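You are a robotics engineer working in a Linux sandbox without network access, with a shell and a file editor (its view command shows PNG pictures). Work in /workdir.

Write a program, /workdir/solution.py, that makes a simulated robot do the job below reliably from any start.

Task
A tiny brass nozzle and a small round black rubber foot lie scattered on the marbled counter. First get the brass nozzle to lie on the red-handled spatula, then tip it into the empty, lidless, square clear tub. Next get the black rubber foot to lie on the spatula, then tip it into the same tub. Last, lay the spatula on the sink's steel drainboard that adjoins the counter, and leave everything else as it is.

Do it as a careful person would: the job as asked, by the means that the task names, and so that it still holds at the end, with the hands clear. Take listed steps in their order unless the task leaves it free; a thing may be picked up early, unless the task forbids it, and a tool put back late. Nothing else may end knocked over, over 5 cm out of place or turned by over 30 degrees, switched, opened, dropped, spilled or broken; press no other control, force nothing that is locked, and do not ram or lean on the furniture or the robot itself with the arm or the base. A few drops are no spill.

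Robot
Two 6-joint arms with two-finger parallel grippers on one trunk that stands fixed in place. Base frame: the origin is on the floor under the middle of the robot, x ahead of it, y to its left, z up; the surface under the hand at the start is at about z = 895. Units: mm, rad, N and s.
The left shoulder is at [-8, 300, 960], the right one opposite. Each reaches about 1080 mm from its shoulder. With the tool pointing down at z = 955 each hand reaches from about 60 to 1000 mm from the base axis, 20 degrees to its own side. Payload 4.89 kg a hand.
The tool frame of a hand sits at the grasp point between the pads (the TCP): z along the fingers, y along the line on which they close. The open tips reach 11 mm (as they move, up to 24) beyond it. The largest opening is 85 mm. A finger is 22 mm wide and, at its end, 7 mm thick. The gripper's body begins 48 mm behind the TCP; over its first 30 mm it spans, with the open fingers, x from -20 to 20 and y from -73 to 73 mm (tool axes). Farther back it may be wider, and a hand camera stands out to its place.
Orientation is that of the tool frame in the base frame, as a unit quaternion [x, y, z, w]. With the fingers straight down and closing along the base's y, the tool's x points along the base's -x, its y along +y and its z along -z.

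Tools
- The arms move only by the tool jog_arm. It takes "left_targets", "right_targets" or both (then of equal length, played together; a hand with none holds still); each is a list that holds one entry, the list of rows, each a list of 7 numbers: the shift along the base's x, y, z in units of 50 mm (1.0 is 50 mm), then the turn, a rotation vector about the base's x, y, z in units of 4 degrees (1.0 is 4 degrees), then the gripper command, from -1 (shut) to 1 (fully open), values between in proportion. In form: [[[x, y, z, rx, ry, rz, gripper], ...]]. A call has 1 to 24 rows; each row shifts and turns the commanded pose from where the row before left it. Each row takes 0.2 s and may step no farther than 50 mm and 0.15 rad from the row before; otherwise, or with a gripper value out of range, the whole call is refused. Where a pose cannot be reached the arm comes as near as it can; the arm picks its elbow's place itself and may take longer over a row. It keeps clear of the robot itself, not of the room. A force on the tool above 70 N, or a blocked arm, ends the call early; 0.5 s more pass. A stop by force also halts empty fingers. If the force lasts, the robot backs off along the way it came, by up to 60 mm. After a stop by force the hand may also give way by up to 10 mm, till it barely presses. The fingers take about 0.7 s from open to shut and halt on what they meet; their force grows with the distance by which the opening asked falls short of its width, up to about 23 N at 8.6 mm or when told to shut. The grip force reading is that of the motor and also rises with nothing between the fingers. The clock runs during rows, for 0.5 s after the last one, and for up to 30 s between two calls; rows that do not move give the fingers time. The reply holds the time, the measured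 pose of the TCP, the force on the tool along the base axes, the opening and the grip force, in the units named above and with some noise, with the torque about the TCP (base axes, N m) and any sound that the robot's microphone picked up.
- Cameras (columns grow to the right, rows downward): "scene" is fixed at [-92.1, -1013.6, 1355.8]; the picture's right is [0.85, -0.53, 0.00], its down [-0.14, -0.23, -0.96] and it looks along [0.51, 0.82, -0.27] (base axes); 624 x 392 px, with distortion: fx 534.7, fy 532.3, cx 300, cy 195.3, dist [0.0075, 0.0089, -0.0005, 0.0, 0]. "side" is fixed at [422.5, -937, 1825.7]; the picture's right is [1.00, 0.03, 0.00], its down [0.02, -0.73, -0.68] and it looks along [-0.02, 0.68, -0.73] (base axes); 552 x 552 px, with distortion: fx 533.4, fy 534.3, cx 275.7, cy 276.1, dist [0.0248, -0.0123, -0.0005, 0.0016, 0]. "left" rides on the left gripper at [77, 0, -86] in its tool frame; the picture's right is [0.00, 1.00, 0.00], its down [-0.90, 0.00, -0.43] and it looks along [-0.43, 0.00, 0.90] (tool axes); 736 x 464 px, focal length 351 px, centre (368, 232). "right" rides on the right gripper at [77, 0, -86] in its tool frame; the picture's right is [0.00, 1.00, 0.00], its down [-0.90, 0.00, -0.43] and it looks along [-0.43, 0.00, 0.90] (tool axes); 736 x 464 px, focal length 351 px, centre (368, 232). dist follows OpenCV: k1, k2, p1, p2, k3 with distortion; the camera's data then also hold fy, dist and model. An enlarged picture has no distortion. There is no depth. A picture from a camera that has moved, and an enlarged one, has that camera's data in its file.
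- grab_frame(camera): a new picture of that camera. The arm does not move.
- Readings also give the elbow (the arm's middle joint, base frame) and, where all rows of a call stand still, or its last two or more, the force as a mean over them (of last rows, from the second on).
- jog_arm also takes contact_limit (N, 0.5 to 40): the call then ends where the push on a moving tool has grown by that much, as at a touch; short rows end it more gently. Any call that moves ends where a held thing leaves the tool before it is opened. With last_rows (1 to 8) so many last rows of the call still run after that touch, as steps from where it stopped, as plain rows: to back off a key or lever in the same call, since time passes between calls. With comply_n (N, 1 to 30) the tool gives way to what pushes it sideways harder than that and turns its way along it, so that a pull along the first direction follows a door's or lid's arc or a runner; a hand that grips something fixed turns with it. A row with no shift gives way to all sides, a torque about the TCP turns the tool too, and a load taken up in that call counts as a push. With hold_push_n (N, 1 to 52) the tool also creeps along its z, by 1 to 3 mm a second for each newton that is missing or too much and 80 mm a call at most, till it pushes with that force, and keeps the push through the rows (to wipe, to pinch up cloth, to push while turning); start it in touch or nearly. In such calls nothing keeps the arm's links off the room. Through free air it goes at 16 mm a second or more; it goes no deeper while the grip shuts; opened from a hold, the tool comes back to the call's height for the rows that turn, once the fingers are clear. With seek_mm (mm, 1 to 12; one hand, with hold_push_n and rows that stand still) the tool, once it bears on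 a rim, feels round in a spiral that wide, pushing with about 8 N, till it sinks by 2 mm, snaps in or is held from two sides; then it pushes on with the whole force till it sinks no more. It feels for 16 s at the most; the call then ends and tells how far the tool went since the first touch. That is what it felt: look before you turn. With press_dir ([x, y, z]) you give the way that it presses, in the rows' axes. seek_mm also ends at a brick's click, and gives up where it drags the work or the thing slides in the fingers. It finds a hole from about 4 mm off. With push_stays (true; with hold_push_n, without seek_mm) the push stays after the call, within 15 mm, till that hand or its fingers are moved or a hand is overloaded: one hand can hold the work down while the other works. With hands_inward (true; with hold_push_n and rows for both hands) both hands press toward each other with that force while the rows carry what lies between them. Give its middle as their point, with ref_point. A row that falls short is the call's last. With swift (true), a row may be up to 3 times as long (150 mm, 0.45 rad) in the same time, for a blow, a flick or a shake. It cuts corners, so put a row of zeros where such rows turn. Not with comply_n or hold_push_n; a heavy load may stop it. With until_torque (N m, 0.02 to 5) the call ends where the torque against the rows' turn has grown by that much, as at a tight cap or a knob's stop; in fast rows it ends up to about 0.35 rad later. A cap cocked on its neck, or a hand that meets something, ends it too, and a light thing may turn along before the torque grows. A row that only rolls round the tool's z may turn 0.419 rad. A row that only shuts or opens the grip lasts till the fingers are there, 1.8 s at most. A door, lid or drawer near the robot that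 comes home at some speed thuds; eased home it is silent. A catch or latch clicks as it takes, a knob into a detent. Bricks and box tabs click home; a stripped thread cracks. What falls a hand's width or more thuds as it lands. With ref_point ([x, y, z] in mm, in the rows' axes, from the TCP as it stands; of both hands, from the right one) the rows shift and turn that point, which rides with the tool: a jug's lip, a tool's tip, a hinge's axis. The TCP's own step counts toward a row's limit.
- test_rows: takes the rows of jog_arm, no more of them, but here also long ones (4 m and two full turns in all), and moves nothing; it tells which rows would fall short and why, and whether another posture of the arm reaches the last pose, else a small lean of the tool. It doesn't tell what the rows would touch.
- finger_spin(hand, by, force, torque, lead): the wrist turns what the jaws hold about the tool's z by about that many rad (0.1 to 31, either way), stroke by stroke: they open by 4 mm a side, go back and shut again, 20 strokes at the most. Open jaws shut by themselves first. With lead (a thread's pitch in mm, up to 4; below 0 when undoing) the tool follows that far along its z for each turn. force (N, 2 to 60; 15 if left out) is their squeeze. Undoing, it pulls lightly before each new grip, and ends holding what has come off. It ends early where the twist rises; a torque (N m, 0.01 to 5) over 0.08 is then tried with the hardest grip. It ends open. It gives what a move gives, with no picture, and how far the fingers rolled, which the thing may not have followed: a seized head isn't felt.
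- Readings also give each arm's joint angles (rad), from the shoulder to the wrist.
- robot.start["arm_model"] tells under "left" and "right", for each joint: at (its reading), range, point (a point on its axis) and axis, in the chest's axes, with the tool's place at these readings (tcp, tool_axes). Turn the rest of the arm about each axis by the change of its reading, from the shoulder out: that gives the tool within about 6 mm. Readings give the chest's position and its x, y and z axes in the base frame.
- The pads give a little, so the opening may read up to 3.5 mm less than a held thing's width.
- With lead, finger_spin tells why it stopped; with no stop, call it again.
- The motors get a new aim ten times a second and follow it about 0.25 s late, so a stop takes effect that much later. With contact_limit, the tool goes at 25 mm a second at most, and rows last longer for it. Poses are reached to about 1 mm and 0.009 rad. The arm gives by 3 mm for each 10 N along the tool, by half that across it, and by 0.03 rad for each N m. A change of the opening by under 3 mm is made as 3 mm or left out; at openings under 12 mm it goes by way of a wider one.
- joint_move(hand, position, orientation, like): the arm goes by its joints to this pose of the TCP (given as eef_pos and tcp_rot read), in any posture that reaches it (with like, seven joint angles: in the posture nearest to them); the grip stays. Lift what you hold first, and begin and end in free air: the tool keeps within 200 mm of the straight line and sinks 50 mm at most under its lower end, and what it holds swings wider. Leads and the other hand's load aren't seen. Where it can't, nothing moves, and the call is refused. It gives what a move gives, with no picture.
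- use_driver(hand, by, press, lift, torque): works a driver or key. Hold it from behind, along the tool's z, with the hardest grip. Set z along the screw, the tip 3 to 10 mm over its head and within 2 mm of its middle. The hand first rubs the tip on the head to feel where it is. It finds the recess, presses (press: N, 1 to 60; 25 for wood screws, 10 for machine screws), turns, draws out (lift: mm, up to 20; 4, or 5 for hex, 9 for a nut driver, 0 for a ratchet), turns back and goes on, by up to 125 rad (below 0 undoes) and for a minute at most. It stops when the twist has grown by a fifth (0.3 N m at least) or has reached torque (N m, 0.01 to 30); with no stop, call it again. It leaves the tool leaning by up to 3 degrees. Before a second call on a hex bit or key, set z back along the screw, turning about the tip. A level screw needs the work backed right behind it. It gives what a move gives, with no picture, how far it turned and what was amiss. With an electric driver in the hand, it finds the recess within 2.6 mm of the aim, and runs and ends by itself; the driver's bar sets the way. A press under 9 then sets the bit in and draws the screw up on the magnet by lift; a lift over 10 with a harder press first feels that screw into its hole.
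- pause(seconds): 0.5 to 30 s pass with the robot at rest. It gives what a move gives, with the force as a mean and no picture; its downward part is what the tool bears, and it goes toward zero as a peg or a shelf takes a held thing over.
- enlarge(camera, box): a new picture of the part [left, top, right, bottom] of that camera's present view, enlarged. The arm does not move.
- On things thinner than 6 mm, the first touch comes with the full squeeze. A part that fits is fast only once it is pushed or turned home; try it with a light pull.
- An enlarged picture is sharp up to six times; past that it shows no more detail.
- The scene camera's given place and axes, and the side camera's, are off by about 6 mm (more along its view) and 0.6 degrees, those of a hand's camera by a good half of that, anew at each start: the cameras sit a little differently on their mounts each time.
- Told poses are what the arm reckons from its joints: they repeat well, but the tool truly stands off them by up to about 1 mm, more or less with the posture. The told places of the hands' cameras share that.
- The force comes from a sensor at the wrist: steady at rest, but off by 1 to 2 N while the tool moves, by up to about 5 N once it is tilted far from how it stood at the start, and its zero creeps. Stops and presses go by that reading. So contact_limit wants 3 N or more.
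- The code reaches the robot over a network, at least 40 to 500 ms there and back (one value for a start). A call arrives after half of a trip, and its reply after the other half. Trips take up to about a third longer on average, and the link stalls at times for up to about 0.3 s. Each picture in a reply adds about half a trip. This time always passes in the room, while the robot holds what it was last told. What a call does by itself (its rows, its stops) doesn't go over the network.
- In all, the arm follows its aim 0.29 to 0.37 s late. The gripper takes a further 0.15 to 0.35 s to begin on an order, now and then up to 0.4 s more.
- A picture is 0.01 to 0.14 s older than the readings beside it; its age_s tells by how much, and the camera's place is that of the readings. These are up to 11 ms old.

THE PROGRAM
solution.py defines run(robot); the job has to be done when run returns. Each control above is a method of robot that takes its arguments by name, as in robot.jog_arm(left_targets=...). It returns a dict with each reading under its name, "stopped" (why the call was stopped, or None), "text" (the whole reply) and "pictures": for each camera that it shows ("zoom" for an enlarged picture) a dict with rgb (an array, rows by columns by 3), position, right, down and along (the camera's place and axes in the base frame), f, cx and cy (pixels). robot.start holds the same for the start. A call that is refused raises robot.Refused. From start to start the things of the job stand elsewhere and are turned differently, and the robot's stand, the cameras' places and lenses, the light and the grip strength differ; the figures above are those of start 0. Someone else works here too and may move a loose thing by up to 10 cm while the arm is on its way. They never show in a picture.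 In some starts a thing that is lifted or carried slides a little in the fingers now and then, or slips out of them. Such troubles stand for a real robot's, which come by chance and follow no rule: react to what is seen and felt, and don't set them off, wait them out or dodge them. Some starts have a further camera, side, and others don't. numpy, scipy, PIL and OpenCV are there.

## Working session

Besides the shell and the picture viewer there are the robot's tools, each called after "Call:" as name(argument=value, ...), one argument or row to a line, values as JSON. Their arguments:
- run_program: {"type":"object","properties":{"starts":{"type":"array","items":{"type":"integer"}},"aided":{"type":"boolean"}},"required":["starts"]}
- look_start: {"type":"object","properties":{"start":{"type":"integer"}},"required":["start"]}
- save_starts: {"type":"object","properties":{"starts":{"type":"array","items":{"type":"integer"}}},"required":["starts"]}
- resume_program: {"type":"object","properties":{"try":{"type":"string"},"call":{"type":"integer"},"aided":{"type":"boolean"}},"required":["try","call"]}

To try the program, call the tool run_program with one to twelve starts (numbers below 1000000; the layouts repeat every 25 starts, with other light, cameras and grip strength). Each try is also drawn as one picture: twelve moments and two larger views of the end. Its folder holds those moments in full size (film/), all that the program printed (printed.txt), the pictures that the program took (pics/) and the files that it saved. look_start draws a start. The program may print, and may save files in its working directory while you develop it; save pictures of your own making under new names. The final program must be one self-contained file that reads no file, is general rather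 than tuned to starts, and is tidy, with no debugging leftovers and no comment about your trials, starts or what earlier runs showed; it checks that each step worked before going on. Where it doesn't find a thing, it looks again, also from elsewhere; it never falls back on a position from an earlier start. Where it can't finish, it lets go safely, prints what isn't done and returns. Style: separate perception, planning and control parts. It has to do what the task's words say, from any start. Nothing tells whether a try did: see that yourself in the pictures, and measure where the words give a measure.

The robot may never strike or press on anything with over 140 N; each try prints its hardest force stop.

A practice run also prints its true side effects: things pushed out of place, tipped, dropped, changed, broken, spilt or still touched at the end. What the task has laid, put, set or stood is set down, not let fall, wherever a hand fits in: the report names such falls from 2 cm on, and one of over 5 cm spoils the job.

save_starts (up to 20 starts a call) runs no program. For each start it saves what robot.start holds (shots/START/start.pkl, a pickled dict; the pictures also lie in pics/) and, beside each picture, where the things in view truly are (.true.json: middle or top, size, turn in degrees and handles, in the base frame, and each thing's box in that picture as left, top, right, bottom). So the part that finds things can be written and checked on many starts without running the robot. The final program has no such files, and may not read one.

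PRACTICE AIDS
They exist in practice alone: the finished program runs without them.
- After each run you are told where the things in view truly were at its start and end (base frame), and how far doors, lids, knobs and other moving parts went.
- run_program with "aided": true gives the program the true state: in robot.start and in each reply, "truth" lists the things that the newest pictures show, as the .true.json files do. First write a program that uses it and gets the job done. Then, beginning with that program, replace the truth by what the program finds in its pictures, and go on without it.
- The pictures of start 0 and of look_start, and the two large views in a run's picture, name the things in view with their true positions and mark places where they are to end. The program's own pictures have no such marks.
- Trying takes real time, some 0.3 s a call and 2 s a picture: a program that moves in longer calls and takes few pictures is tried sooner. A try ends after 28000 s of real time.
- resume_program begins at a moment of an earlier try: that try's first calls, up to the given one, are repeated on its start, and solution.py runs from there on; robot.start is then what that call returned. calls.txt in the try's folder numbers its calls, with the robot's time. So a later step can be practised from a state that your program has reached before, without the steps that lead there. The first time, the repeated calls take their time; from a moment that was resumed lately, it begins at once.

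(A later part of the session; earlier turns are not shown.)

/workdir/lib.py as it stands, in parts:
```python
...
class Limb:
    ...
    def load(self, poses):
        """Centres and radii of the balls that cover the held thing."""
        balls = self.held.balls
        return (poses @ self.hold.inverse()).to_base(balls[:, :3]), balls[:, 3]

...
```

Call:
run_program(
  starts=[724,750,776,802,828,854,880,906,932,958,984,1010],
  aided=false,
)

```text
start 724: the program ran to its end; ended at 329 s after 169 calls; force stops 0; side effects: none; picture: runs/026_start724/film.png
truly, at the start (base frame, mm): spray jet middle [270.0, -147.0, 906.0], turned -65.0 degrees; rubber spatula middle [753.0, -199.0, 899.0], turned -115.0 degrees; small clear tub middle [567.0, -346.0, 957.0], turned 76.0 degrees; rubber foot middle [554.0, -105.0, 902.0], turned -141.0 degrees; clean side drainboard top [530.0, 442.0, 872.0], turned 180.0 degrees; capped wall faucet cold handle middle [794.0, -337.0, 1305.0], turned to 0.0 degrees (shut 0.0, open 90.0); capped wall faucet hot handle middle [794.0, -104.0, 1305.0], turned to 0.0 degrees (shut 0.0, open 90.0)
truly, at the end (base frame, mm): spray jet middle [523.0, -331.0, 910.0], turned 96.0 degrees; rubber spatula middle [535.0, 313.0, 876.0], turned 20.0 degrees; small clear tub middle [493.0, -287.0, 957.0], turned 75.0 degrees; rubber foot middle [498.0, -332.0, 906.0], turned 169.0 degrees; clean side drainboard top [530.0, 442.0, 872.0], turned 180.0 degrees
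truly, parts that move: capped wall faucet cold handle turns from 0 (shut) to 90 (open) degrees: 0 at the start, 0 to 0 on the way, 0 at the end; capped wall faucet hot handle turns from 0 (shut) to 90 (open) degrees: 0 at the start, 0 to 0 on the way, 0 at the end
Looking again: something slipped out of the fingers.
Both parts are in the tub and the spatula lies on the drainboard.

start 750: the program ran to its end; ended at 272 s after 129 calls; force stops 0; side effects: none; picture: runs/026_start750/film.png
truly, at the start (base frame, mm): spray jet middle [497.0, 74.0, 906.0], turned -58.0 degrees; rubber spatula middle [392.0, -168.0, 899.0], turned 22.0 degrees; small clear tub middle [465.0, -527.0, 957.0], turned -31.0 degrees; rubber foot middle [685.0, -119.0, 902.0], turned -106.0 degrees; clean side drainboard top [530.0, 442.0, 872.0], turned -180.0 degrees; capped wall faucet cold handle middle [794.0, -337.0, 1305.0], turned to 0.0 degrees (shut 0.0, open 90.0); capped wall faucet hot handle middle [794.0, -103.0, 1305.0], turned to 0.0 degrees (shut 0.0, open 90.0)
truly, at the end (base frame, mm): spray jet middle [495.0, -527.0, 910.0], turned 40.0 degrees; rubber spatula middle [542.0, 297.0, 876.0], turned 0.0 degrees; small clear tub middle [465.0, -527.0, 957.0], turned -31.0 degrees; rubber foot middle [416.0, -539.0, 910.0], turned 52.0 degrees; clean side drainboard top [530.0, 442.0, 872.0], turned -180.0 degrees
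truly, parts that move: capped wall faucet cold handle turns from 0 (shut) to 90 (open) degrees: 0 at the start, 0 to 0 on the way, 0 at the end; capped wall faucet hot handle turns from 0 (shut) to 90 (open) degrees: 0 at the start, 0 to 0 on the way, 0 at the end
Both parts are in the tub and the spatula lies on the drainboard.

start 776: the program ran to its end; ended at 244 s after 129 calls; force stops 0; side effects: none; picture: runs/026_start776/film.png
truly, at the start (base frame, mm): spray jet middle [450.0, -222.0, 906.0], turned 102.0 degrees; rubber spatula middle [391.0, -479.0, 899.0], turned 99.0 degrees; small clear tub middle [596.0, -407.0, 957.0], turned -140.0 degrees; rubber foot middle [618.0, -214.0, 902.0], turned 29.0 degrees; clean side drainboard top [530.0, 392.0, 872.0], turned -180.0 degrees; capped wall faucet cold handle middle [794.0, -387.0, 1305.0], turned to 0.0 degrees (shut 0.0, open 90.0); capped wall faucet hot handle middle [794.0, -153.0, 1305.0], turned to 0.0 degrees (shut 0.0, open 90.0)
truly, at the end (base frame, mm): spray jet middle [646.0, -398.0, 907.0], turned 111.0 degrees; rubber spatula middle [509.0, 312.0, 876.0], turned 120.0 degrees; small clear tub middle [596.0, -407.0, 957.0], turned -140.0 degrees; rubber foot middle [634.0, -382.0, 910.0], turned 172.0 degrees; clean side drainboard top [530.0, 392.0, 872.0], turned -180.0 degrees
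truly, parts that move: capped wall faucet cold handle turns from 0 (shut) to 90 (open) degrees: 0 at the start, 0 to 0 on the way, 0 at the end; capped wall faucet hot handle turns from 0 (shut) to 90 (open) degrees: 0 at the start, 0 to 0 on the way, 0 at the end
Both parts are in the tub and the spatula lies on the drainboard.

start 802: the program ran to its end; ended at 315 s after 145 calls; force stops 0; side effects: none; picture: runs/026_start802/film.png
truly, at the start (base frame, mm): spray jet middle [374.0, -95.0, 906.0], turned 80.0 degrees; rubber spatula middle [555.0, -141.0, 899.0], turned -136.0 degrees; small clear tub middle [618.0, -397.0, 957.0], turned 21.0 degrees; rubber foot middle [708.0, -139.0, 902.0], turned -131.0 degrees; clean side drainboard top [530.0, 442.0, 872.0], turned 180.0 degrees; capped wall faucet cold handle middle [794.0, -337.0, 1305.0], turned to 0.0 degrees (shut 0.0, open 90.0); capped wall faucet hot handle middle [794.0, -104.0, 1305.0], turned to 0.0 degrees (shut 0.0, open 90.0)
truly, at the end (base frame, mm): spray jet middle [612.0, -372.0, 907.0], turned 28.0 degrees; rubber spatula middle [535.0, 298.0, 876.0], turned 0.0 degrees; small clear tub middle [618.0, -397.0, 957.0], turned 21.0 degrees; rubber foot middle [619.0, -440.0, 909.0], turned 174.0 degrees; clean side drainboard top [530.0, 442.0, 872.0], turned 180.0 degrees
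truly, parts that move: capped wall faucet cold handle turns from 0 (shut) to 90 (open) degrees: 0 at the start, 0 to 0 on the way, 0 at the end; capped wall faucet hot handle turns from 0 (shut) to 90 (open) degrees: 0 at the start, 0 to 0 on the way, 0 at the end
Looking again: the brass nozzle is not where it was.
Both parts are in the tub and the spatula lies on the drainboard.

start 828: the program ran to its end; ended at 312 s after 151 calls; force stops 0; side effects: none; picture: runs/026_start828/film.png
truly, at the start (base frame, mm): spray jet middle [453.0, -30.0, 906.0], turned -133.0 degrees; rubber spatula middle [650.0, -239.0, 899.0], turned -29.0 degrees; small clear tub middle [478.0, -459.0, 957.0], turned -51.0 degrees; rubber foot middle [536.0, 45.0, 902.0], turned -53.0 degrees; clean side drainboard top [530.0, 442.0, 872.0], turned 180.0 degrees
truly, at the end (base frame, mm): spray jet middle [456.0, -439.0, 907.0], turned 98.0 degrees; rubber spatula middle [530.0, 296.0, 876.0], turned 0.0 degrees; small clear tub middle [478.0, -459.0, 957.0], turned -51.0 degrees; rubber foot middle [469.0, -480.0, 910.0], turned -116.0 degrees; clean side drainboard top [530.0, 442.0, 872.0], turned 180.0 degrees
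truly, parts that move: capped wall faucet cold handle turns from 0 (shut) to 90 (open) degrees: 0 at the start, 0 to 0 on the way, 0 at the end; capped wall faucet hot handle turns from 0 (shut) to 90 (open) degrees: 0 at the start, 0 to 0 on the way, 0 at the end
Both parts are in the tub and the spatula lies on the drainboard.

start 854: the program ran to its end; ended at 376 s after 170 calls; force stops 0; side effects: none; picture: runs/026_start854/film.png
truly, at the start (base frame, mm): spray jet middle [517.0, -128.0, 906.0], turned 123.0 degrees; rubber spatula middle [637.0, -65.0, 899.0], turned -74.0 degrees; small clear tub middle [665.0, -432.0, 957.0], turned -129.0 degrees; rubber foot middle [304.0, -85.0, 902.0], turned -51.0 degrees; clean side drainboard top [530.0, 442.0, 872.0], turned 180.0 degrees; capped wall faucet hot handle middle [794.0, -104.0, 1305.0], turned to 0.0 degrees (shut 0.0, open 90.0)
truly, at the end (base frame, mm): spray jet middle [707.0, -406.0, 907.0], turned -39.0 degrees; rubber spatula middle [534.0, 302.0, 876.0], turned 0.0 degrees; small clear tub middle [665.0, -432.0, 957.0], turned -129.0 degrees; rubber foot middle [659.0, -490.0, 910.0], turned 122.0 degrees; clean side drainboard top [530.0, 442.0, 872.0], turned 180.0 degrees
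truly, parts that move: capped wall faucet hot handle turns from 0 (shut) to 90 (open) degrees: 0 at the start, 0 to 0 on the way, 0 at the end; capped wall faucet cold handle turns from 0 (shut) to 90 (open) degrees: 0 at the start, 0 to 0 on the way, 0 at the end
Looking again: something slipped out of the fingers.
Looking again: something slipped out of the fingers.
Looking again: something slipped out of the fingers.
Both parts are in the tub and the spatula lies on the drainboard.

start 880: the program ran to its end; ended at 307 s after 163 calls; force stops 0; side effects: none; picture: runs/026_start880/film.png
truly, at the start (base frame, mm): spray jet middle [433.0, -145.0, 906.0], turned 55.0 degrees; rubber spatula middle [319.0, -139.0, 899.0], turned 86.0 degrees; small clear tub middle [586.0, -431.0, 957.0], turned -163.0 degrees; rubber foot middle [466.0, 44.0, 902.0], turned 86.0 degrees; clean side drainboard top [530.0, 442.0, 872.0], turned -180.0 degrees; capped wall faucet cold handle middle [794.0, -337.0, 1305.0], turned to 0.0 degrees (shut 0.0, open 90.0); capped wall faucet hot handle middle [794.0, -103.0, 1305.0], turned to 0.0 degrees (shut 0.0, open 90.0)
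truly, at the end (base frame, mm): spray jet middle [598.0, -391.0, 910.0], turned -116.0 degrees; rubber spatula middle [535.0, 310.0, 876.0], turned 20.0 degrees; small clear tub middle [586.0, -432.0, 957.0], turned -164.0 degrees; rubber foot middle [610.0, -426.0, 906.0], turned 32.0 degrees; clean side drainboard top [530.0, 442.0, 872.0], turned -180.0 degrees
truly, parts that move: capped wall faucet cold handle turns from 0 (shut) to 90 (open) degrees: 0 at the start, 0 to 0 on the way, 0 at the end; capped wall faucet hot handle turns from 0 (shut) to 90 (open) degrees: 0 at the start, 0 to 0 on the way, 0 at the end
Looking again: something slipped out of the fingers.
Both parts are in the tub and the spatula lies on the drainboard.

start 906: the program ran to its end; ended at 256 s after 135 calls; force stops 0; side effects: none; picture: runs/026_start906/film.png
truly, at the start (base frame, mm): spray jet middle [445.0, -14.0, 906.0], turned -161.0 degrees; rubber spatula middle [329.0, -162.0, 899.0], turned -12.0 degrees; small clear tub middle [695.0, -447.0, 957.0], turned -43.0 degrees; rubber foot middle [544.0, -125.0, 902.0], turned -151.0 degrees; clean side drainboard top [530.0, 442.0, 872.0], turned -180.0 degrees; capped wall faucet cold handle middle [794.0, -337.0, 1305.0], turned to 0.0 degrees (shut 0.0, open 90.0); capped wall faucet hot handle middle [794.0, -103.0, 1305.0], turned to 0.0 degrees (shut 0.0, open 90.0)
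truly, at the end (base frame, mm): spray jet middle [648.0, -429.0, 907.0], turned -176.0 degrees; rubber spatula middle [538.0, 302.0, 876.0], turned 0.0 degrees; small clear tub middle [695.0, -447.0, 957.0], turned -43.0 degrees; rubber foot middle [693.0, -497.0, 906.0], turned -151.0 degrees; clean side drainboard top [530.0, 442.0, 872.0], turned -180.0 degrees
truly, parts that move: capped wall faucet cold handle turns from 0 (shut) to 90 (open) degrees: 0 at the start, 0 to 0 on the way, 0 at the end; capped wall faucet hot handle turns from 0 (shut) to 90 (open) degrees: 0 at the start, 0 to 0 on the way, 0 at the end
Looking again: something slipped out of the fingers.
Both parts are in the tub and the spatula lies on the drainboard.

start 932: the program ran to its end; ended at 333 s after 151 calls; force stops 0; side effects: none; picture: runs/026_start932/film.png
truly, at the start (base frame, mm): spray jet middle [399.0, 40.0, 906.0], turned 154.0 degrees; rubber spatula middle [298.0, -155.0, 899.0], turned -98.0 degrees; small clear tub middle [478.0, -102.0, 957.0], turned 39.0 degrees; rubber foot middle [647.0, -33.0, 902.0], turned 112.0 degrees; clean side drainboard top [530.0, 442.0, 872.0], turned 180.0 degrees; capped wall faucet hot handle middle [794.0, -104.0, 1305.0], turned to 0.0 degrees (shut 0.0, open 90.0); capped wall faucet cold handle middle [794.0, -337.0, 1305.0], turned to 0.0 degrees (shut 0.0, open 90.0)
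truly, at the end (base frame, mm): spray jet middle [504.0, -139.0, 907.0], turned 64.0 degrees; rubber spatula middle [470.0, 375.0, 876.0], turned 60.0 degrees; small clear tub middle [514.0, -176.0, 957.0], turned 39.0 degrees; rubber foot middle [487.0, -208.0, 906.0], turned -161.0 degrees; clean side drainboard top [530.0, 442.0, 872.0], turned 180.0 degrees
truly, parts that move: capped wall faucet hot handle turns from 0 (shut) to 90 (open) degrees: 0 at the start, 0 to 0 on the way, 0 at the end; capped wall faucet cold handle turns from 0 (shut) to 90 (open) degrees: 0 at the start, 0 to 0 on the way, 0 at the end
Both parts are in the tub and the spatula lies on the drainboard.

start 958: the program ran to its end; ended at 309 s after 158 calls; force stops 0; side effects: none; picture: runs/026_start958/film.png
truly, at the start (base frame, mm): spray jet middle [539.0, -1.0, 906.0], turned -168.0 degrees; rubber spatula middle [553.0, -283.0, 899.0], turned 177.0 degrees; small clear tub middle [493.0, -502.0, 957.0], turned 133.0 degrees; rubber foot middle [451.0, -184.0, 902.0], turned -59.0 degrees; clean side drainboard top [530.0, 442.0, 872.0], turned -180.0 degrees; capped wall faucet cold handle middle [794.0, -337.0, 1305.0], turned to 0.0 degrees (shut 0.0, open 90.0); capped wall faucet hot handle middle [794.0, -103.0, 1305.0], turned to 0.0 degrees (shut 0.0, open 90.0)
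truly, at the end (base frame, mm): spray jet middle [496.0, -540.0, 910.0], turned 46.0 degrees; rubber spatula middle [527.0, 377.0, 876.0], turned 60.0 degrees; small clear tub middle [493.0, -502.0, 957.0], turned 133.0 degrees; rubber foot middle [507.0, -551.0, 915.0], turned -84.0 degrees; clean side drainboard top [530.0, 442.0, 872.0], turned -180.0 degrees
truly, parts that move: capped wall faucet cold handle turns from 0 (shut) to 90 (open) degrees: 0 at the start, 0 to 0 on the way, 0 at the end; capped wall faucet hot handle turns from 0 (shut) to 90 (open) degrees: 0 at the start, 0 to 0 on the way, 0 at the end
Looking again: the spatula is not where it was.
Both parts are in the tub and the spatula lies on the drainboard.

start 984: the program ran to its end; ended at 341 s after 160 calls; force stops 0; side effects: none; picture: runs/026_start984/film.png
truly, at the start (base frame, mm): spray jet middle [329.0, -171.0, 906.0], turned -91.0 degrees; rubber spatula middle [438.0, -100.0, 899.0], turned -3.0 degrees; small clear tub middle [570.0, -320.0, 957.0], turned 45.0 degrees; rubber foot middle [596.0, 7.0, 902.0], turned -127.0 degrees; clean side drainboard top [530.0, 442.0, 872.0], turned 180.0 degrees
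truly, at the end (base frame, mm): spray jet middle [554.0, -305.0, 907.0], turned -125.0 degrees; rubber spatula middle [539.0, 302.0, 876.0], turned 0.0 degrees; small clear tub middle [570.0, -320.0, 957.0], turned 45.0 degrees; rubber foot middle [517.0, -332.0, 910.0], turned -105.0 degrees; clean side drainboard top [530.0, 442.0, 872.0], turned 180.0 degrees
truly, parts that move: capped wall faucet cold handle turns from 0 (shut) to 90 (open) degrees: 0 at the start, 0 to 0 on the way, 0 at the end; capped wall faucet hot handle turns from 0 (shut) to 90 (open) degrees: 0 at the start, 0 to 0 on the way, 0 at the end
Looking again: something slipped out of the fingers.
Looking again: the spatula is not where it was.
Both parts are in the tub and the spatula lies on the drainboard.

start 1010: the program ran to its end; ended at 324 s after 173 calls; force stops 0; side effects: none; picture: runs/026_start1010/film.png
truly, at the start (base frame, mm): spray jet middle [503.0, -234.0, 906.0], turned -103.0 degrees; rubber spatula middle [374.0, -264.0, 899.0], turned 60.0 degrees; small clear tub middle [708.0, -331.0, 957.0], turned 157.0 degrees; rubber foot middle [705.0, -190.0, 902.0], turned 34.0 degrees; clean side drainboard top [530.0, 392.0, 872.0], turned -180.0 degrees; capped wall faucet cold handle middle [794.0, -387.0, 1305.0], turned to 0.0 degrees (shut 0.0, open 90.0); capped wall faucet hot handle middle [794.0, -153.0, 1305.0], turned to 0.0 degrees (shut 0.0, open 90.0)
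truly, at the end (base frame, mm): spray jet middle [741.0, -378.0, 907.0], turned 4.0 degrees; rubber spatula middle [509.0, 334.0, 876.0], turned 120.0 degrees; small clear tub middle [708.0, -331.0, 957.0], turned 156.0 degrees; rubber foot middle [699.0, -287.0, 906.0], turned -103.0 degrees; clean side drainboard top [530.0, 392.0, 872.0], turned -180.0 degrees
truly, parts that move: capped wall faucet cold handle turns from 0 (shut) to 90 (open) degrees: 0 at the start, 0 to 0 on the way, 0 at the end; capped wall faucet hot handle turns from 0 (shut) to 90 (open) degrees: 0 at the start, 0 to 0 on the way, 0 at the end
Looking again: something slipped out of the fingers.
Both parts are in the tub and the spatula lies on the drainboard.
```

```bash
cd /workdir && cat > tmp/judge.py <<'EOF'
import numpy as np
# start: nozzle, foot, tub(x,y,turn), spatula(x,y,z,turn), board(x,y)
R={724:((523,-331,910),(498,-332,906),(493,-287,75),(535,313,876,20),(530,442)),
750:((495,-527,910),(416,-539,910),(465,-527,-31),(542,297,876,0),(530,442)),
776:((646,-398,907),(634,-382,910),(596,-407,-140),(509,312,876,120),(530,392)),
802:((612,-372,907),(619,-440,909),(618,-397,21),(535,298,876,0),(530,442)),
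828:((456,-439,907),(469,-480,910),(478,-459,-51),(530,296,876,0),(530,442)),
854:((707,-406,907),(659,-490,910),(665,-432,-129),(534,302,876,0),(530,442)),
880:((598,-391,910),(610,-426,906),(586,-432,-164),(535,310,876,20),(530,442)),
906:((648,-429,907),(693,-497,906),(695,-447,-43),(538,302,876,0),(530,442)),
932:((504,-139,907),(487,-208,906),(514,-176,39),(470,375,876,60),(530,442)),
958:((496,-540,910),(507,-551,915),(493,-502,133),(527,377,876,60),(530,442)),
984:((554,-305,907),(517,-332,910),(570,-320,45),(539,302,876,0),(530,442)),
1010:((741,-378,907),(699,-287,906),(708,-331,156),(509,334,876,120),(530,392))}
def rot(a):
    a=np.radians(a);return np.array([[np.cos(a),-np.sin(a)],[np.sin(a),np.cos(a)]])
for s,(n,f,t,sp,b) in R.items():
    own=[(np.array(p[:2])-t[:2])@rot(t[2]) for p in (n,f)]
    c=np.array([[x,y] for x in(-125,125) for y in(-26,26)])@rot(sp[3]).T+sp[:2]
    m=(np.array([210,252.5])-np.abs(c-b)).min()
    print(s,'nozzle in tub frame',own[0].round(),'z',n[2],'| foot',own[1].round(),'z',f[2],'| spatula margin in board %.0f'%m)
EOF
python3 tmp/judge.py; for s in 724 854 880 906 984 1010; do echo "== $s"; grep -n -i -E "left the tool|stopp" runs/026_start$s/calls.txt | head; done; head -5 runs/026_start854/calls.txt; ls runs/026_start854
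```

```text
724 nozzle in tub frame [-35. -40.] z 910 | foot [-42. -16.] z 906 | spatula margin in board 56
750 nozzle in tub frame [26. 15.] z 910 | foot [-36. -36.] z 910 | spatula margin in board 73
776 nozzle in tub frame [-44.  25.] z 907 | foot [-45.   5.] z 910 | spatula margin in board 51
802 nozzle in tub frame [ 3. 25.] z 907 | foot [-14. -41.] z 909 | spatula margin in board 80
828 nozzle in tub frame [-29.  -5.] z 907 | foot [ 11. -20.] z 910 | spatula margin in board 80
854 nozzle in tub frame [-47.  16.] z 907 | foot [49. 32.] z 910 | spatula margin in board 81
880 nozzle in tub frame [-23. -36.] z 910 | foot [-25.   1.] z 906 | spatula margin in board 53
906 nozzle in tub frame [-47. -19.] z 907 | foot [ 33. -38.] z 906 | spatula margin in board 77
932 nozzle in tub frame [16. 35.] z 907 | foot [-41.  -8.] z 906 | spatula margin in board 64
958 nozzle in tub frame [-30.  24.] z 910 | foot [-45.  23.] z 915 | spatula margin in board 66
984 nozzle in tub frame [-1. 22.] z 907 | foot [-46.  29.] z 910 | spatula margin in board 76
1010 nozzle in tub frame [-49.  30.] z 907 | foot [ 26. -37.] z 906 | spatula margin in board 73
== 724
== 854
== 880
== 906
== 984
== 1010
1 2.6 s jog_arm
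2 3.0 s grab_frame
3 6.5 s jog_arm
4 7.0 s grab_frame
5 10.5 s jog_arm
calls.txt
film
film.png
pics
printed.txt
solution.py
```

View /workdir/runs/026_start854/film.png

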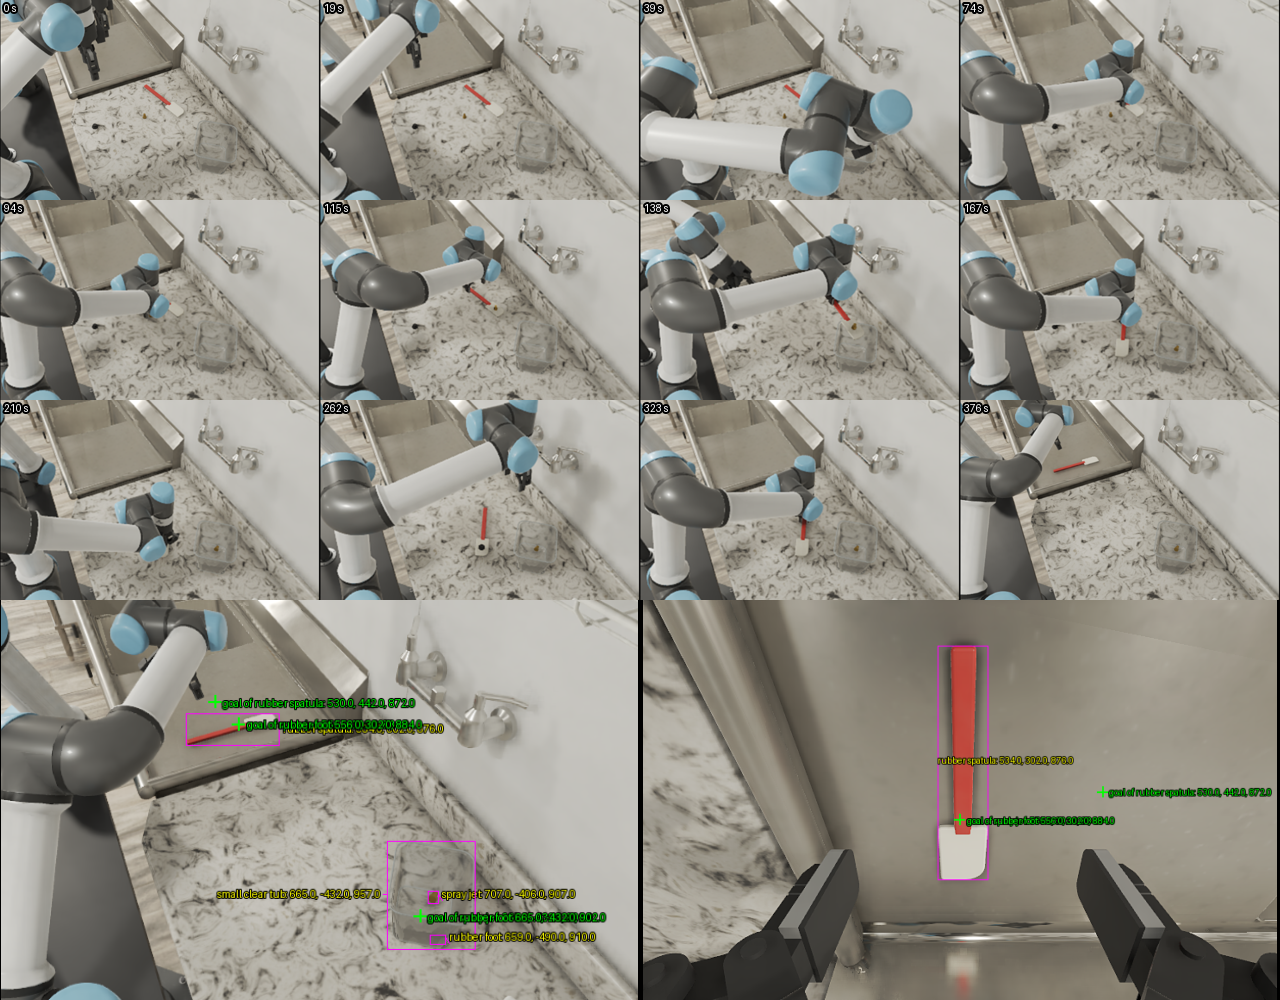

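View /workdir/runs/026_start724/film.png

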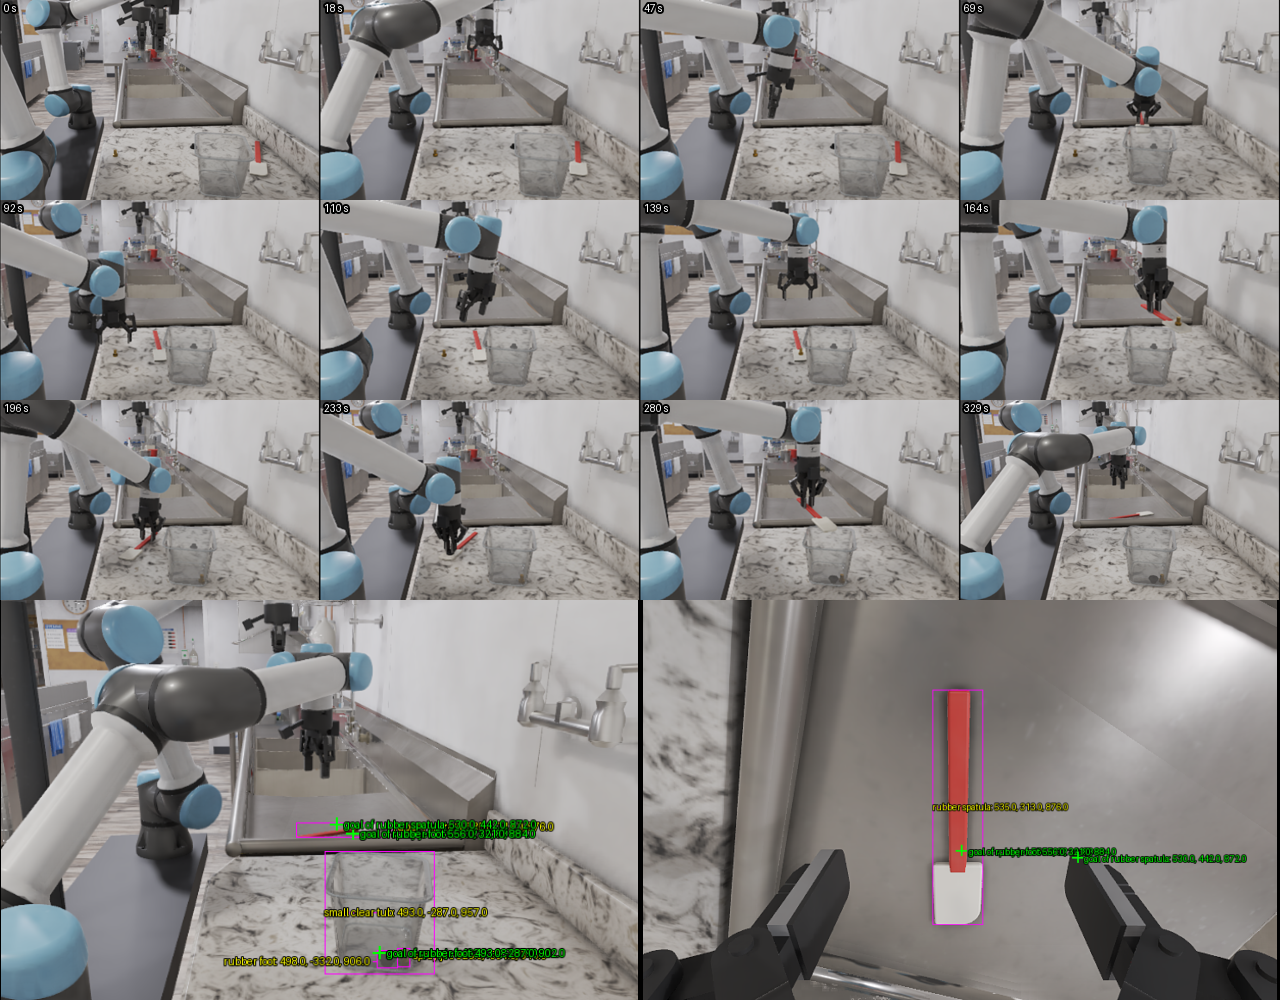

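```bash
cd /workdir && ls runs/026_start724/pics | grep png | tr '\n' ' '; echo; sed -n 20,50p runs/026_start724/calls.txt | tr '\n' ';'; echo; ls runs/026_start854/pics | grep png | tr '\n' ' '; echo; sed -n 80,135p runs/026_start854/calls.txt | tr '\n' ';'; cat runs/026_start854/printed.txt; cat $(ls runs/026_start854/pics/*.json | head -1) | head -30
```

```text
000_left.png 000_right.png 000_scene.png 000_side.png 002_right.png 005_left.png 007_left.png 011_right.png 013_right.png 016_right.png 018_right.png 021_right.png 023_right.png 026_right.png 028_right.png 031_right.png 032_right.png 035_right.png 037_right.png 046_right.png 054_right.png 055_right.png 057_right.png 060_right.png 073_right.png 074_right.png 076_right.png 078_right.png 091_right.png 092_right.png 095_right.png 097_right.png 104_right.png 107_right.png 109_zoom.png 113_right.png 115_zoom.png 122_right.png 124_right.png 131_right.png 133_right.png 134_right.png 137_right.png 139_right.png 153_right.png 154_right.png 156_right.png 159_right.png 165_right.png 168_zoom.png 174_right.png 176_right.png 183_right.png 185_right.png 187_right.png 194_right.png 201_right.png 
20 29.4 s jog_arm;21 29.4 s grab_frame;22 32.4 s jog_arm;23 32.5 s grab_frame;24 46.8 s jog_arm;25 46.9 s grab_frame;26 47.0 s grab_frame;27 52.4 s jog_arm;28 52.5 s grab_frame;29 54.6 s jog_arm;30 54.7 s grab_frame;31 59.3 s jog_arm;32 60.2 s jog_arm;33 61.0 s jog_arm;34 62.3 s jog_arm;35 69.2 s jog_arm;36 71.5 s jog_arm;37 71.5 s grab_frame;38 76.5 s jog_arm;39 77.8 s jog_arm;40 78.7 s jog_arm;41 80.4 s jog_arm;42 85.1 s jog_arm;43 85.1 s grab_frame;44 85.3 s grab_frame;45 88.8 s jog_arm;46 88.9 s grab_frame;47 91.9 s jog_arm;48 92.0 s grab_frame;49 97.1 s jog_arm;50 98.0 s jog_arm;
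000_left.png 000_right.png 000_scene.png 000_side.png 002_right.png 005_left.png 007_left.png 011_right.png 014_right.png 016_right.png 019_right.png 021_right.png 024_right.png 026_right.png 029_right.png 032_right.png 033_right.png 035_right.png 038_right.png 051_right.png 052_right.png 055_right.png 057_right.png 070_right.png 071_right.png 073_right.png 076_right.png 085_right.png 087_zoom.png 095_right.png 097_right.png 104_right.png 107_right.png 108_right.png 110_right.png 112_right.png 125_right.png 126_right.png 128_right.png 131_right.png 142_right.png 145_right.png 147_right.png 149_right.png 152_right.png 154_right.png 155_right.png 157_right.png 159_right.png 166_right.png 168_zoom.png 174_right.png 176_right.png 183_right.png 185_right.png 187_right.png 195_right.png 197_right.png 204_right.png 
80 172.2 s jog_arm;81 175.6 s jog_arm;82 176.0 s grab_frame;83 180.7 s jog_arm;84 181.1 s grab_frame;85 181.8 s grab_frame;86 185.5 s jog_arm;87 185.9 s grab_frame;88 189.5 s jog_arm;89 190.0 s grab_frame;90 195.3 s jog_arm;91 196.6 s jog_arm;92 197.9 s jog_arm;93 199.8 s jog_arm;94 204.3 s jog_arm;95 209.8 s jog_arm;96 211.7 s jog_arm;97 213.0 s jog_arm;98 214.9 s jog_arm;99 216.8 s jog_arm;100 217.2 s grab_frame;101 217.9 s grab_frame;102 220.5 s jog_arm;103 220.9 s grab_frame;104 223.4 s jog_arm;105 223.8 s grab_frame;106 229.1 s jog_arm;107 230.4 s jog_arm;108 231.7 s jog_arm;109 233.6 s jog_arm;110 235.6 s jog_arm;111 237.7 s jog_arm;112 239.0 s jog_arm;113 241.1 s jog_arm;114 244.0 s jog_arm;115 244.4 s grab_frame;116 248.8 s jog_arm;117 249.2 s grab_frame;118 254.0 s jog_arm;119 254.4 s grab_frame;120 257.7 s jog_arm;121 258.1 s grab_frame;122 262.4 s jog_arm;123 262.9 s grab_frame;124 265.9 s jog_arm;125 266.3 s grab_frame;126 267.0 s grab_frame;127 271.9 s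 jog_arm;128 272.3 s grab_frame;129 274.8 s jog_arm;130 275.2 s grab_frame;131 280.5 s jog_arm;132 281.8 s jog_arm;133 283.1 s jog_arm;134 285.0 s jog_arm;135 289.1 s jog_arm;Looking again: something slipped out of the fingers.
Looking again: something slipped out of the fingers.
Looking again: something slipped out of the fingers.
Both parts are in the tub and the spatula lies on the drainboard.
{"position": [376.4, 135.5, 1296.3], "right": [0.0017, 1.0, 0.0005], "down": [0.9021, -0.0018, 0.4316], "along": [0.4316, -0.0003, -0.9021], "f": 351.3, "cx": 368.0, "cy": 232.0, "age_s": 0.035}
```

```bash
cd /workdir && cat > tmp/sheet.py <<'EOF'
import sys, cv2, numpy as np, json
def sheet(run, names, out, cols=3, w=490):
    ims=[]
    for n in names:
        im=cv2.imread(f'runs/{run}/pics/{n}.png'); h=int(w*464/736)
        im=cv2.resize(im,(w,h),interpolation=cv2.INTER_AREA)
        p=json.load(open(f'runs/{run}/pics/{n}.json'))['position']
        cv2.putText(im,n+' '+str([round(v) for v in p]),(4,16),0,0.5,(0,0,255),2); ims.append(im)
    while len(ims)%cols: ims.append(np.zeros_like(ims[0]))
    cv2.imwrite(out,np.vstack([np.hstack(ims[i:i+cols]) for i in range(0,len(ims),cols)]))
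if __name__=='__main__':
    sheet(sys.argv[1],[n if '_' in n else n+'_right' for n in sys.argv[3:]],sys.argv[2])
EOF
python3 tmp/sheet.py 026_start724 tmp/s724.png 021 028 031 032 035 037 046 054 057
python3 tmp/sheet.py 026_start854 tmp/s854.png 104 107 110 112 125 126 128 131 142 145 147 149; ls runs/026_start724/film
```

```text
00_0s.png
01_18s.png
02_47s.png
03_69s.png
04_92s.png
05_110s.png
06_139s.png
07_164s.png
08_196s.png
09_233s.png
10_280s.png
11_329s.png
```

View /workdir/tmp/s724.png

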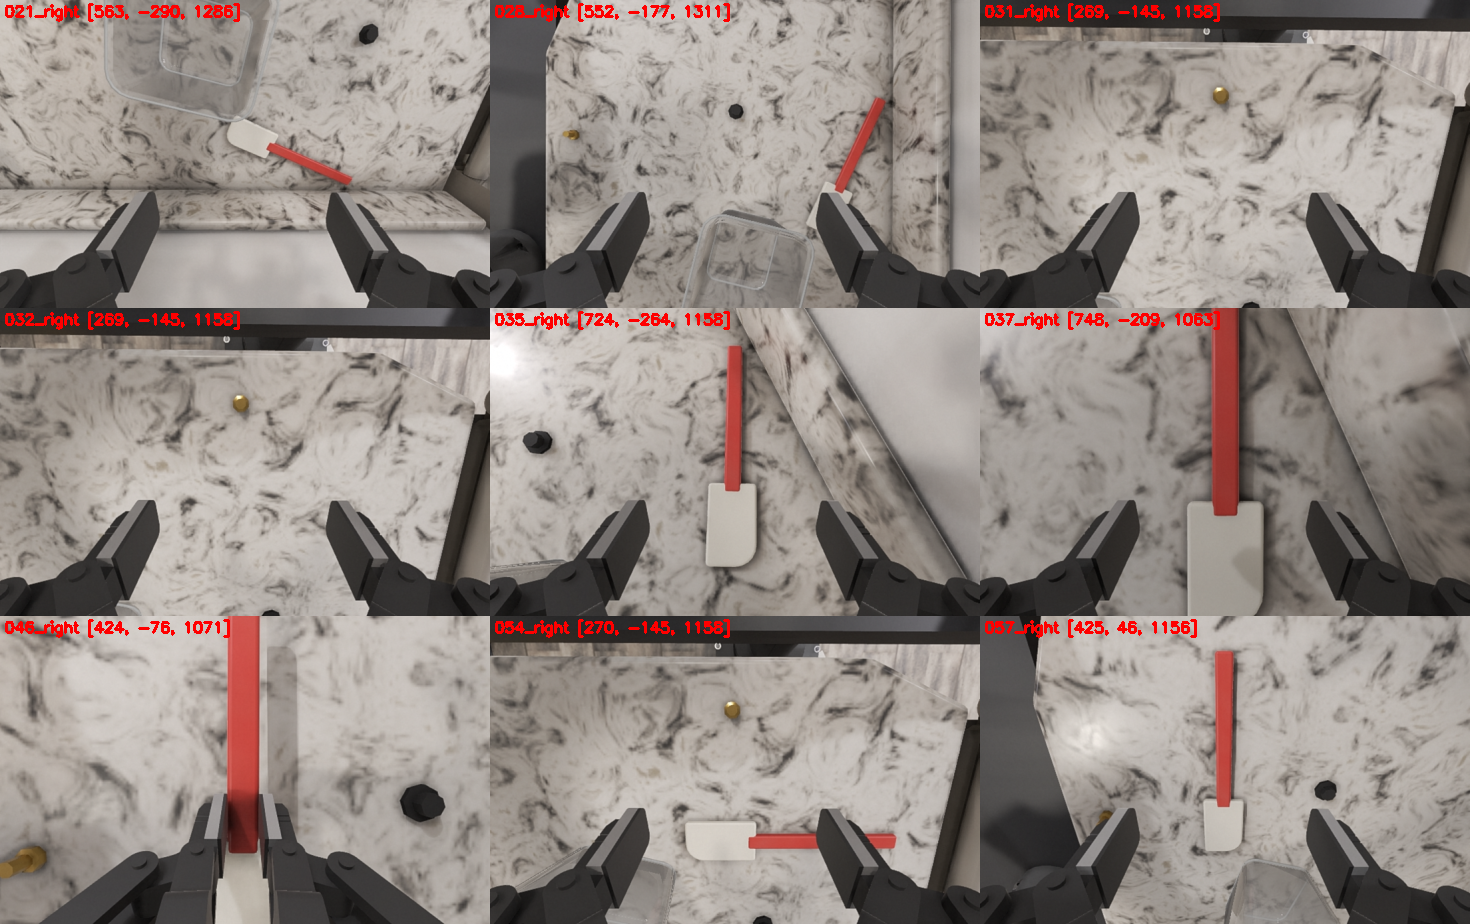

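View /workdir/tmp/s854.png

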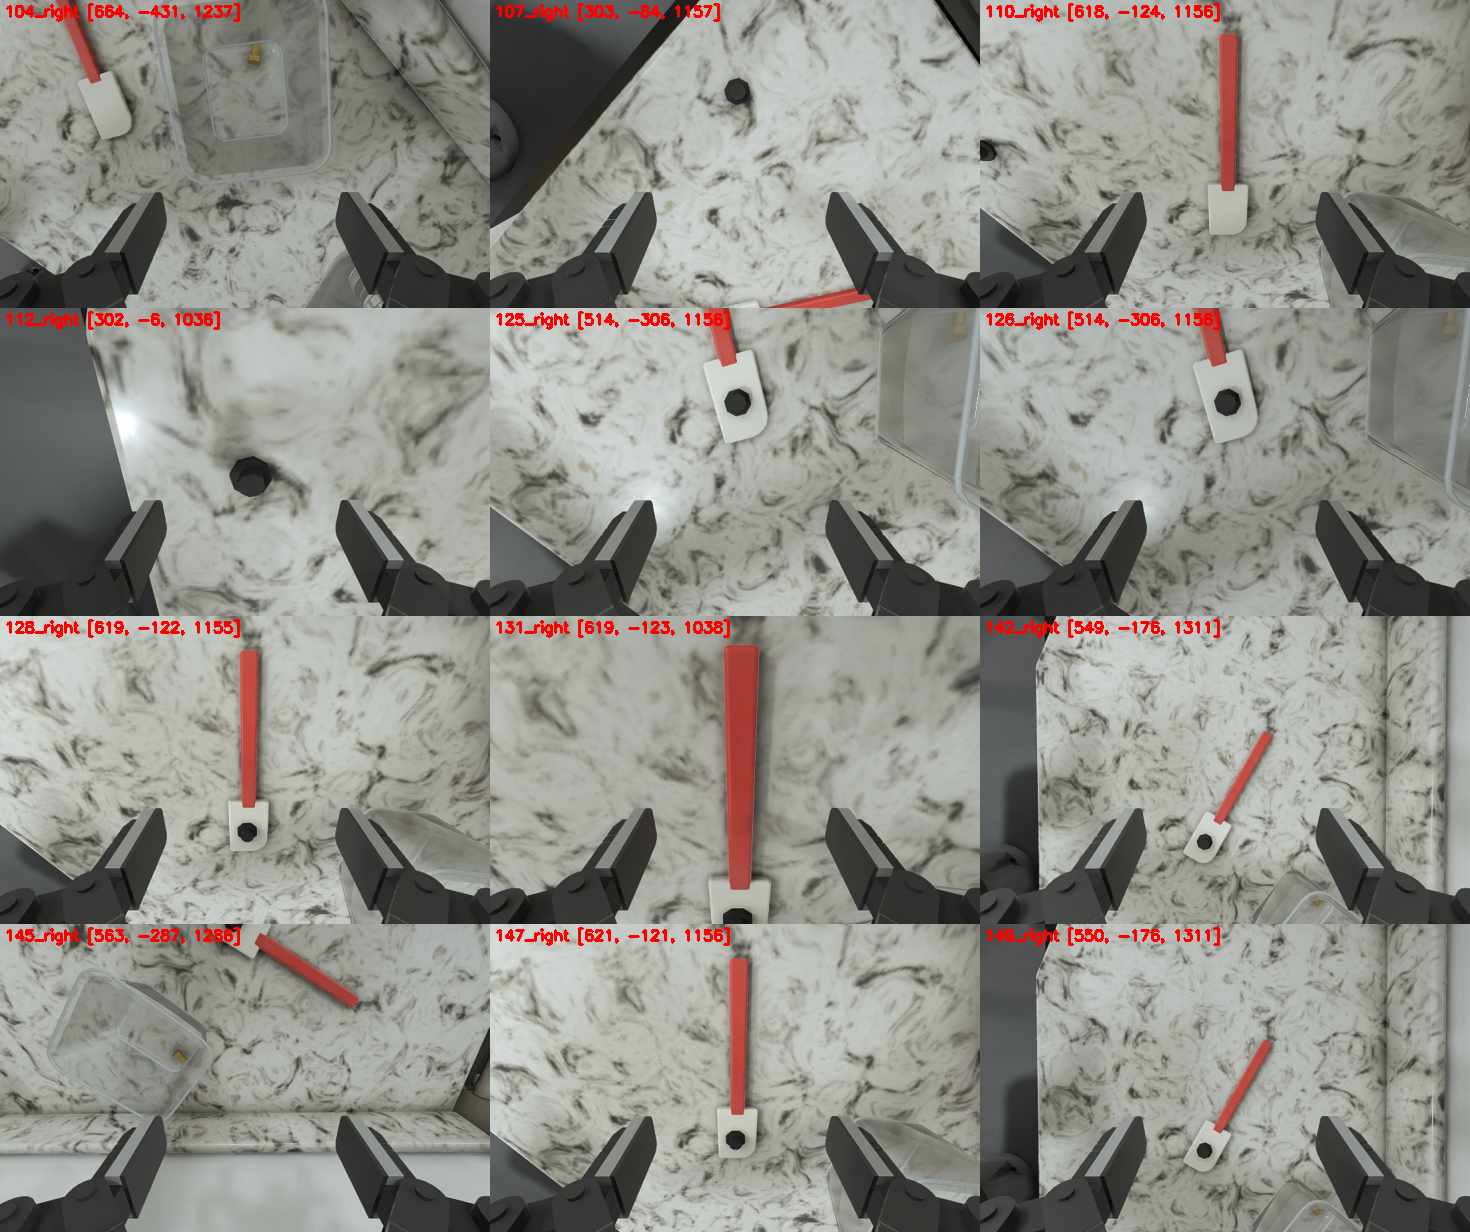

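```bash
cd /workdir && for s in 724 854 880 906 984 1010; do echo "== $s"; python3 - <<EOF
import json,glob,os
out=[]
for f in sorted(glob.glob('runs/026_start$s/pics/*.json'))[15:]:
    n=os.path.basename(f)[:-5]; p=json.load(open(f))['position']
    out.append(f"{n.replace('_right','')}:{p[0]:.0f},{p[1]:.0f},{p[2]:.0f}")
print(' '.join(out))
EOF
done; python3 tmp/sheet.py 026_start854 tmp/s854b.png 033 038 051 057 070 166 174 176 187 195 197 204
```

```text
== 724
031:269,-145,1158 032:269,-145,1158 035:724,-264,1158 037:748,-209,1063 046:424,-76,1071 054:270,-145,1158 055:270,-145,1159 057:425,46,1156 060:270,-70,1039 073:354,-154,1158 074:354,-154,1158 076:426,50,1157 078:301,-71,1039 091:425,-162,1158 092:425,-161,1158 095:427,49,1157 097:426,50,1040 104:507,-118,1171 107:503,-110,1165 109_zoom:445,280,1186 113:490,-42,1166 115_zoom:578,492,1185 122:491,-42,1165 124:431,41,1037 131:491,-284,1238 133:554,-104,1158 134:554,-104,1158 137:427,35,1157 139:593,-38,1038 153:322,-148,1158 154:322,-148,1158 156:428,37,1158 159:428,34,1039 165:430,-58,1172 168_zoom:598,63,1253 174:428,-58,1171 176:326,-82,1036 183:492,-284,1238 185:338,-81,1157 187:340,-82,1039 194:421,272,1022 201:391,260,1134
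== 854
032:517,-127,1157 033:517,-127,1157 035:598,57,1155 038:518,-49,1037 051:598,-138,1157 052:598,-137,1157 055:601,57,1155 057:546,-53,1037 070:661,-147,1157 071:661,-147,1157 073:601,57,1155 076:602,58,1037 085:664,-195,1170 087_zoom:281,-108,1183 095:664,-194,1169 097:620,-123,1043 104:664,-431,1237 107:303,-84,1157 108:303,-84,1157 110:618,-124,1156 112:302,-6,1036 125:514,-306,1156 126:514,-306,1156 128:619,-122,1155 131:619,-123,1038 142:549,-176,1311 145:563,-287,1286 147:621,-121,1156 149:550,-176,1311 152:563,-288,1286 154:512,-304,1164 155:512,-304,1164 157:621,-122,1156 159:621,-121,1037 166:664,-194,1168 168_zoom:280,-109,1183 174:663,-195,1168 176:623,-116,1035 183:665,-429,1237 185:620,-123,1155 187:620,-122,1038 195:408,302,1020 197:400,303,1015 204:358,303,1114
== 880
031:435,-148,1156 032:435,-148,1156 036:313,-214,1165 038:396,-212,1036 052:326,-54,1155 053:326,-54,1155 056:314,-212,1166 058:311,-264,1036 067:469,-229,1168 070_zoom:567,352,1182 077:469,-228,1168 079:408,-206,1033 082:402,-205,1027 089:586,-431,1234 092:467,42,1156 093:467,42,1156 095:417,-206,1154 097:400,4,1035 111:630,-205,1156 112:630,-204,1156 114:417,-205,1154 117:420,-206,1037 128:550,-177,1311 131:564,-292,1286 133:522,-377,1253 135:446,-195,1154 138:551,-177,1310 140:381,-183,1258 142:521,-378,1253 145:564,-290,1286 147:671,-242,1163 148:671,-242,1163 150:448,-196,1154 152:448,-196,1036 159:469,-229,1168 161_zoom:566,352,1182 167:470,-228,1169 170:418,-204,1041 176:588,-433,1235 179:418,-204,1153 181:416,-206,1036 189:420,269,1019 195:392,258,1130
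== 906
031:444,-14,1156 032:444,-14,1156 034:256,-148,1166 037:367,-13,1036 051:412,-179,1155 052:412,-179,1155 055:257,-147,1167 057:206,-137,1036 066:534,-262,1167 068:530,-259,1164 071_zoom:544,279,1182 078:529,-259,1164 080:548,-278,1037 088:694,-448,1236 090:541,-124,1155 091:542,-125,1155 093:546,-285,1155 096:543,-47,1035 110:443,-467,1155 111:443,-467,1155 113:547,-284,1155 115:544,-284,1037 122:534,-262,1167 125_zoom:543,278,1183 131:533,-263,1168 133:585,-202,1040 140:694,-448,1235 142:586,-204,1154 145:586,-203,1037 153:414,300,1018 155:408,302,1012 157:403,302,1007 164:365,301,1114
== 984
032:331,-173,1156 033:331,-173,1156 035:314,-93,1156 038:253,-174,1037 053:527,-106,1156 054:527,-106,1156 057:317,-95,1156 059:316,-94,1037 067:404,-155,1169 069_zoom:568,-7,1258 076:406,-156,1169 078:468,-86,1042 086:571,-322,1236 088:597,6,1157 089:597,6,1157 091:468,-85,1155 094:636,72,1035 108:362,-267,1156 109:362,-267,1156 111:469,-85,1155 113:470,-84,1037 120:453,-118,1168 123:450,-113,1165 125_zoom:569,422,1183 131:450,-113,1164 134:474,-76,1032 141:570,-322,1236 143:468,-86,1156 145:470,-85,1037 157:380,-183,1258 159:291,-60,1323 161:471,-83,1155 163:470,-82,1155 165:470,-82,1037 168:382,-185,1259 170:291,-60,1322 172:428,-117,1154 174:428,-116,1155 176:428,-116,1037 184:417,301,1020 186:410,301,1015 193:366,302,1114
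== 1010
031:501,-231,1157 032:501,-231,1157 035:336,-327,1168 037:463,-298,1038 051:416,-187,1157 052:416,-188,1157 055:323,-349,1156 057:313,-367,1038 070:310,-298,1323 072:433,-362,1253 075:378,-182,1258 077:522,-375,1254 080:550,-174,1309 082:350,-540,1323 085:334,-329,1169 087:310,-299,1323 089:380,-182,1257 092:416,-184,1166 093:416,-184,1166 095:335,-329,1168 097:310,-375,1039 106:602,-547,1171 108_zoom:378,-38,1242 116:601,-547,1170 118:585,-560,1043 125:707,-329,1237 128:703,-188,1157 129:703,-188,1157 131:587,-562,1155 135:646,-89,1010 149:484,-380,1157 150:484,-379,1157 153:589,-562,1154 155:589,-561,1038 162:602,-549,1170 164_zoom:378,-38,1241 171:600,-549,1170 174:586,-560,1043 176:590,-566,1039 183:708,-331,1237 185:588,-557,1156 187:587,-562,1038 195:656,226,1022 197:574,221,1011 199:578,212,1003 206:594,186,1115
```

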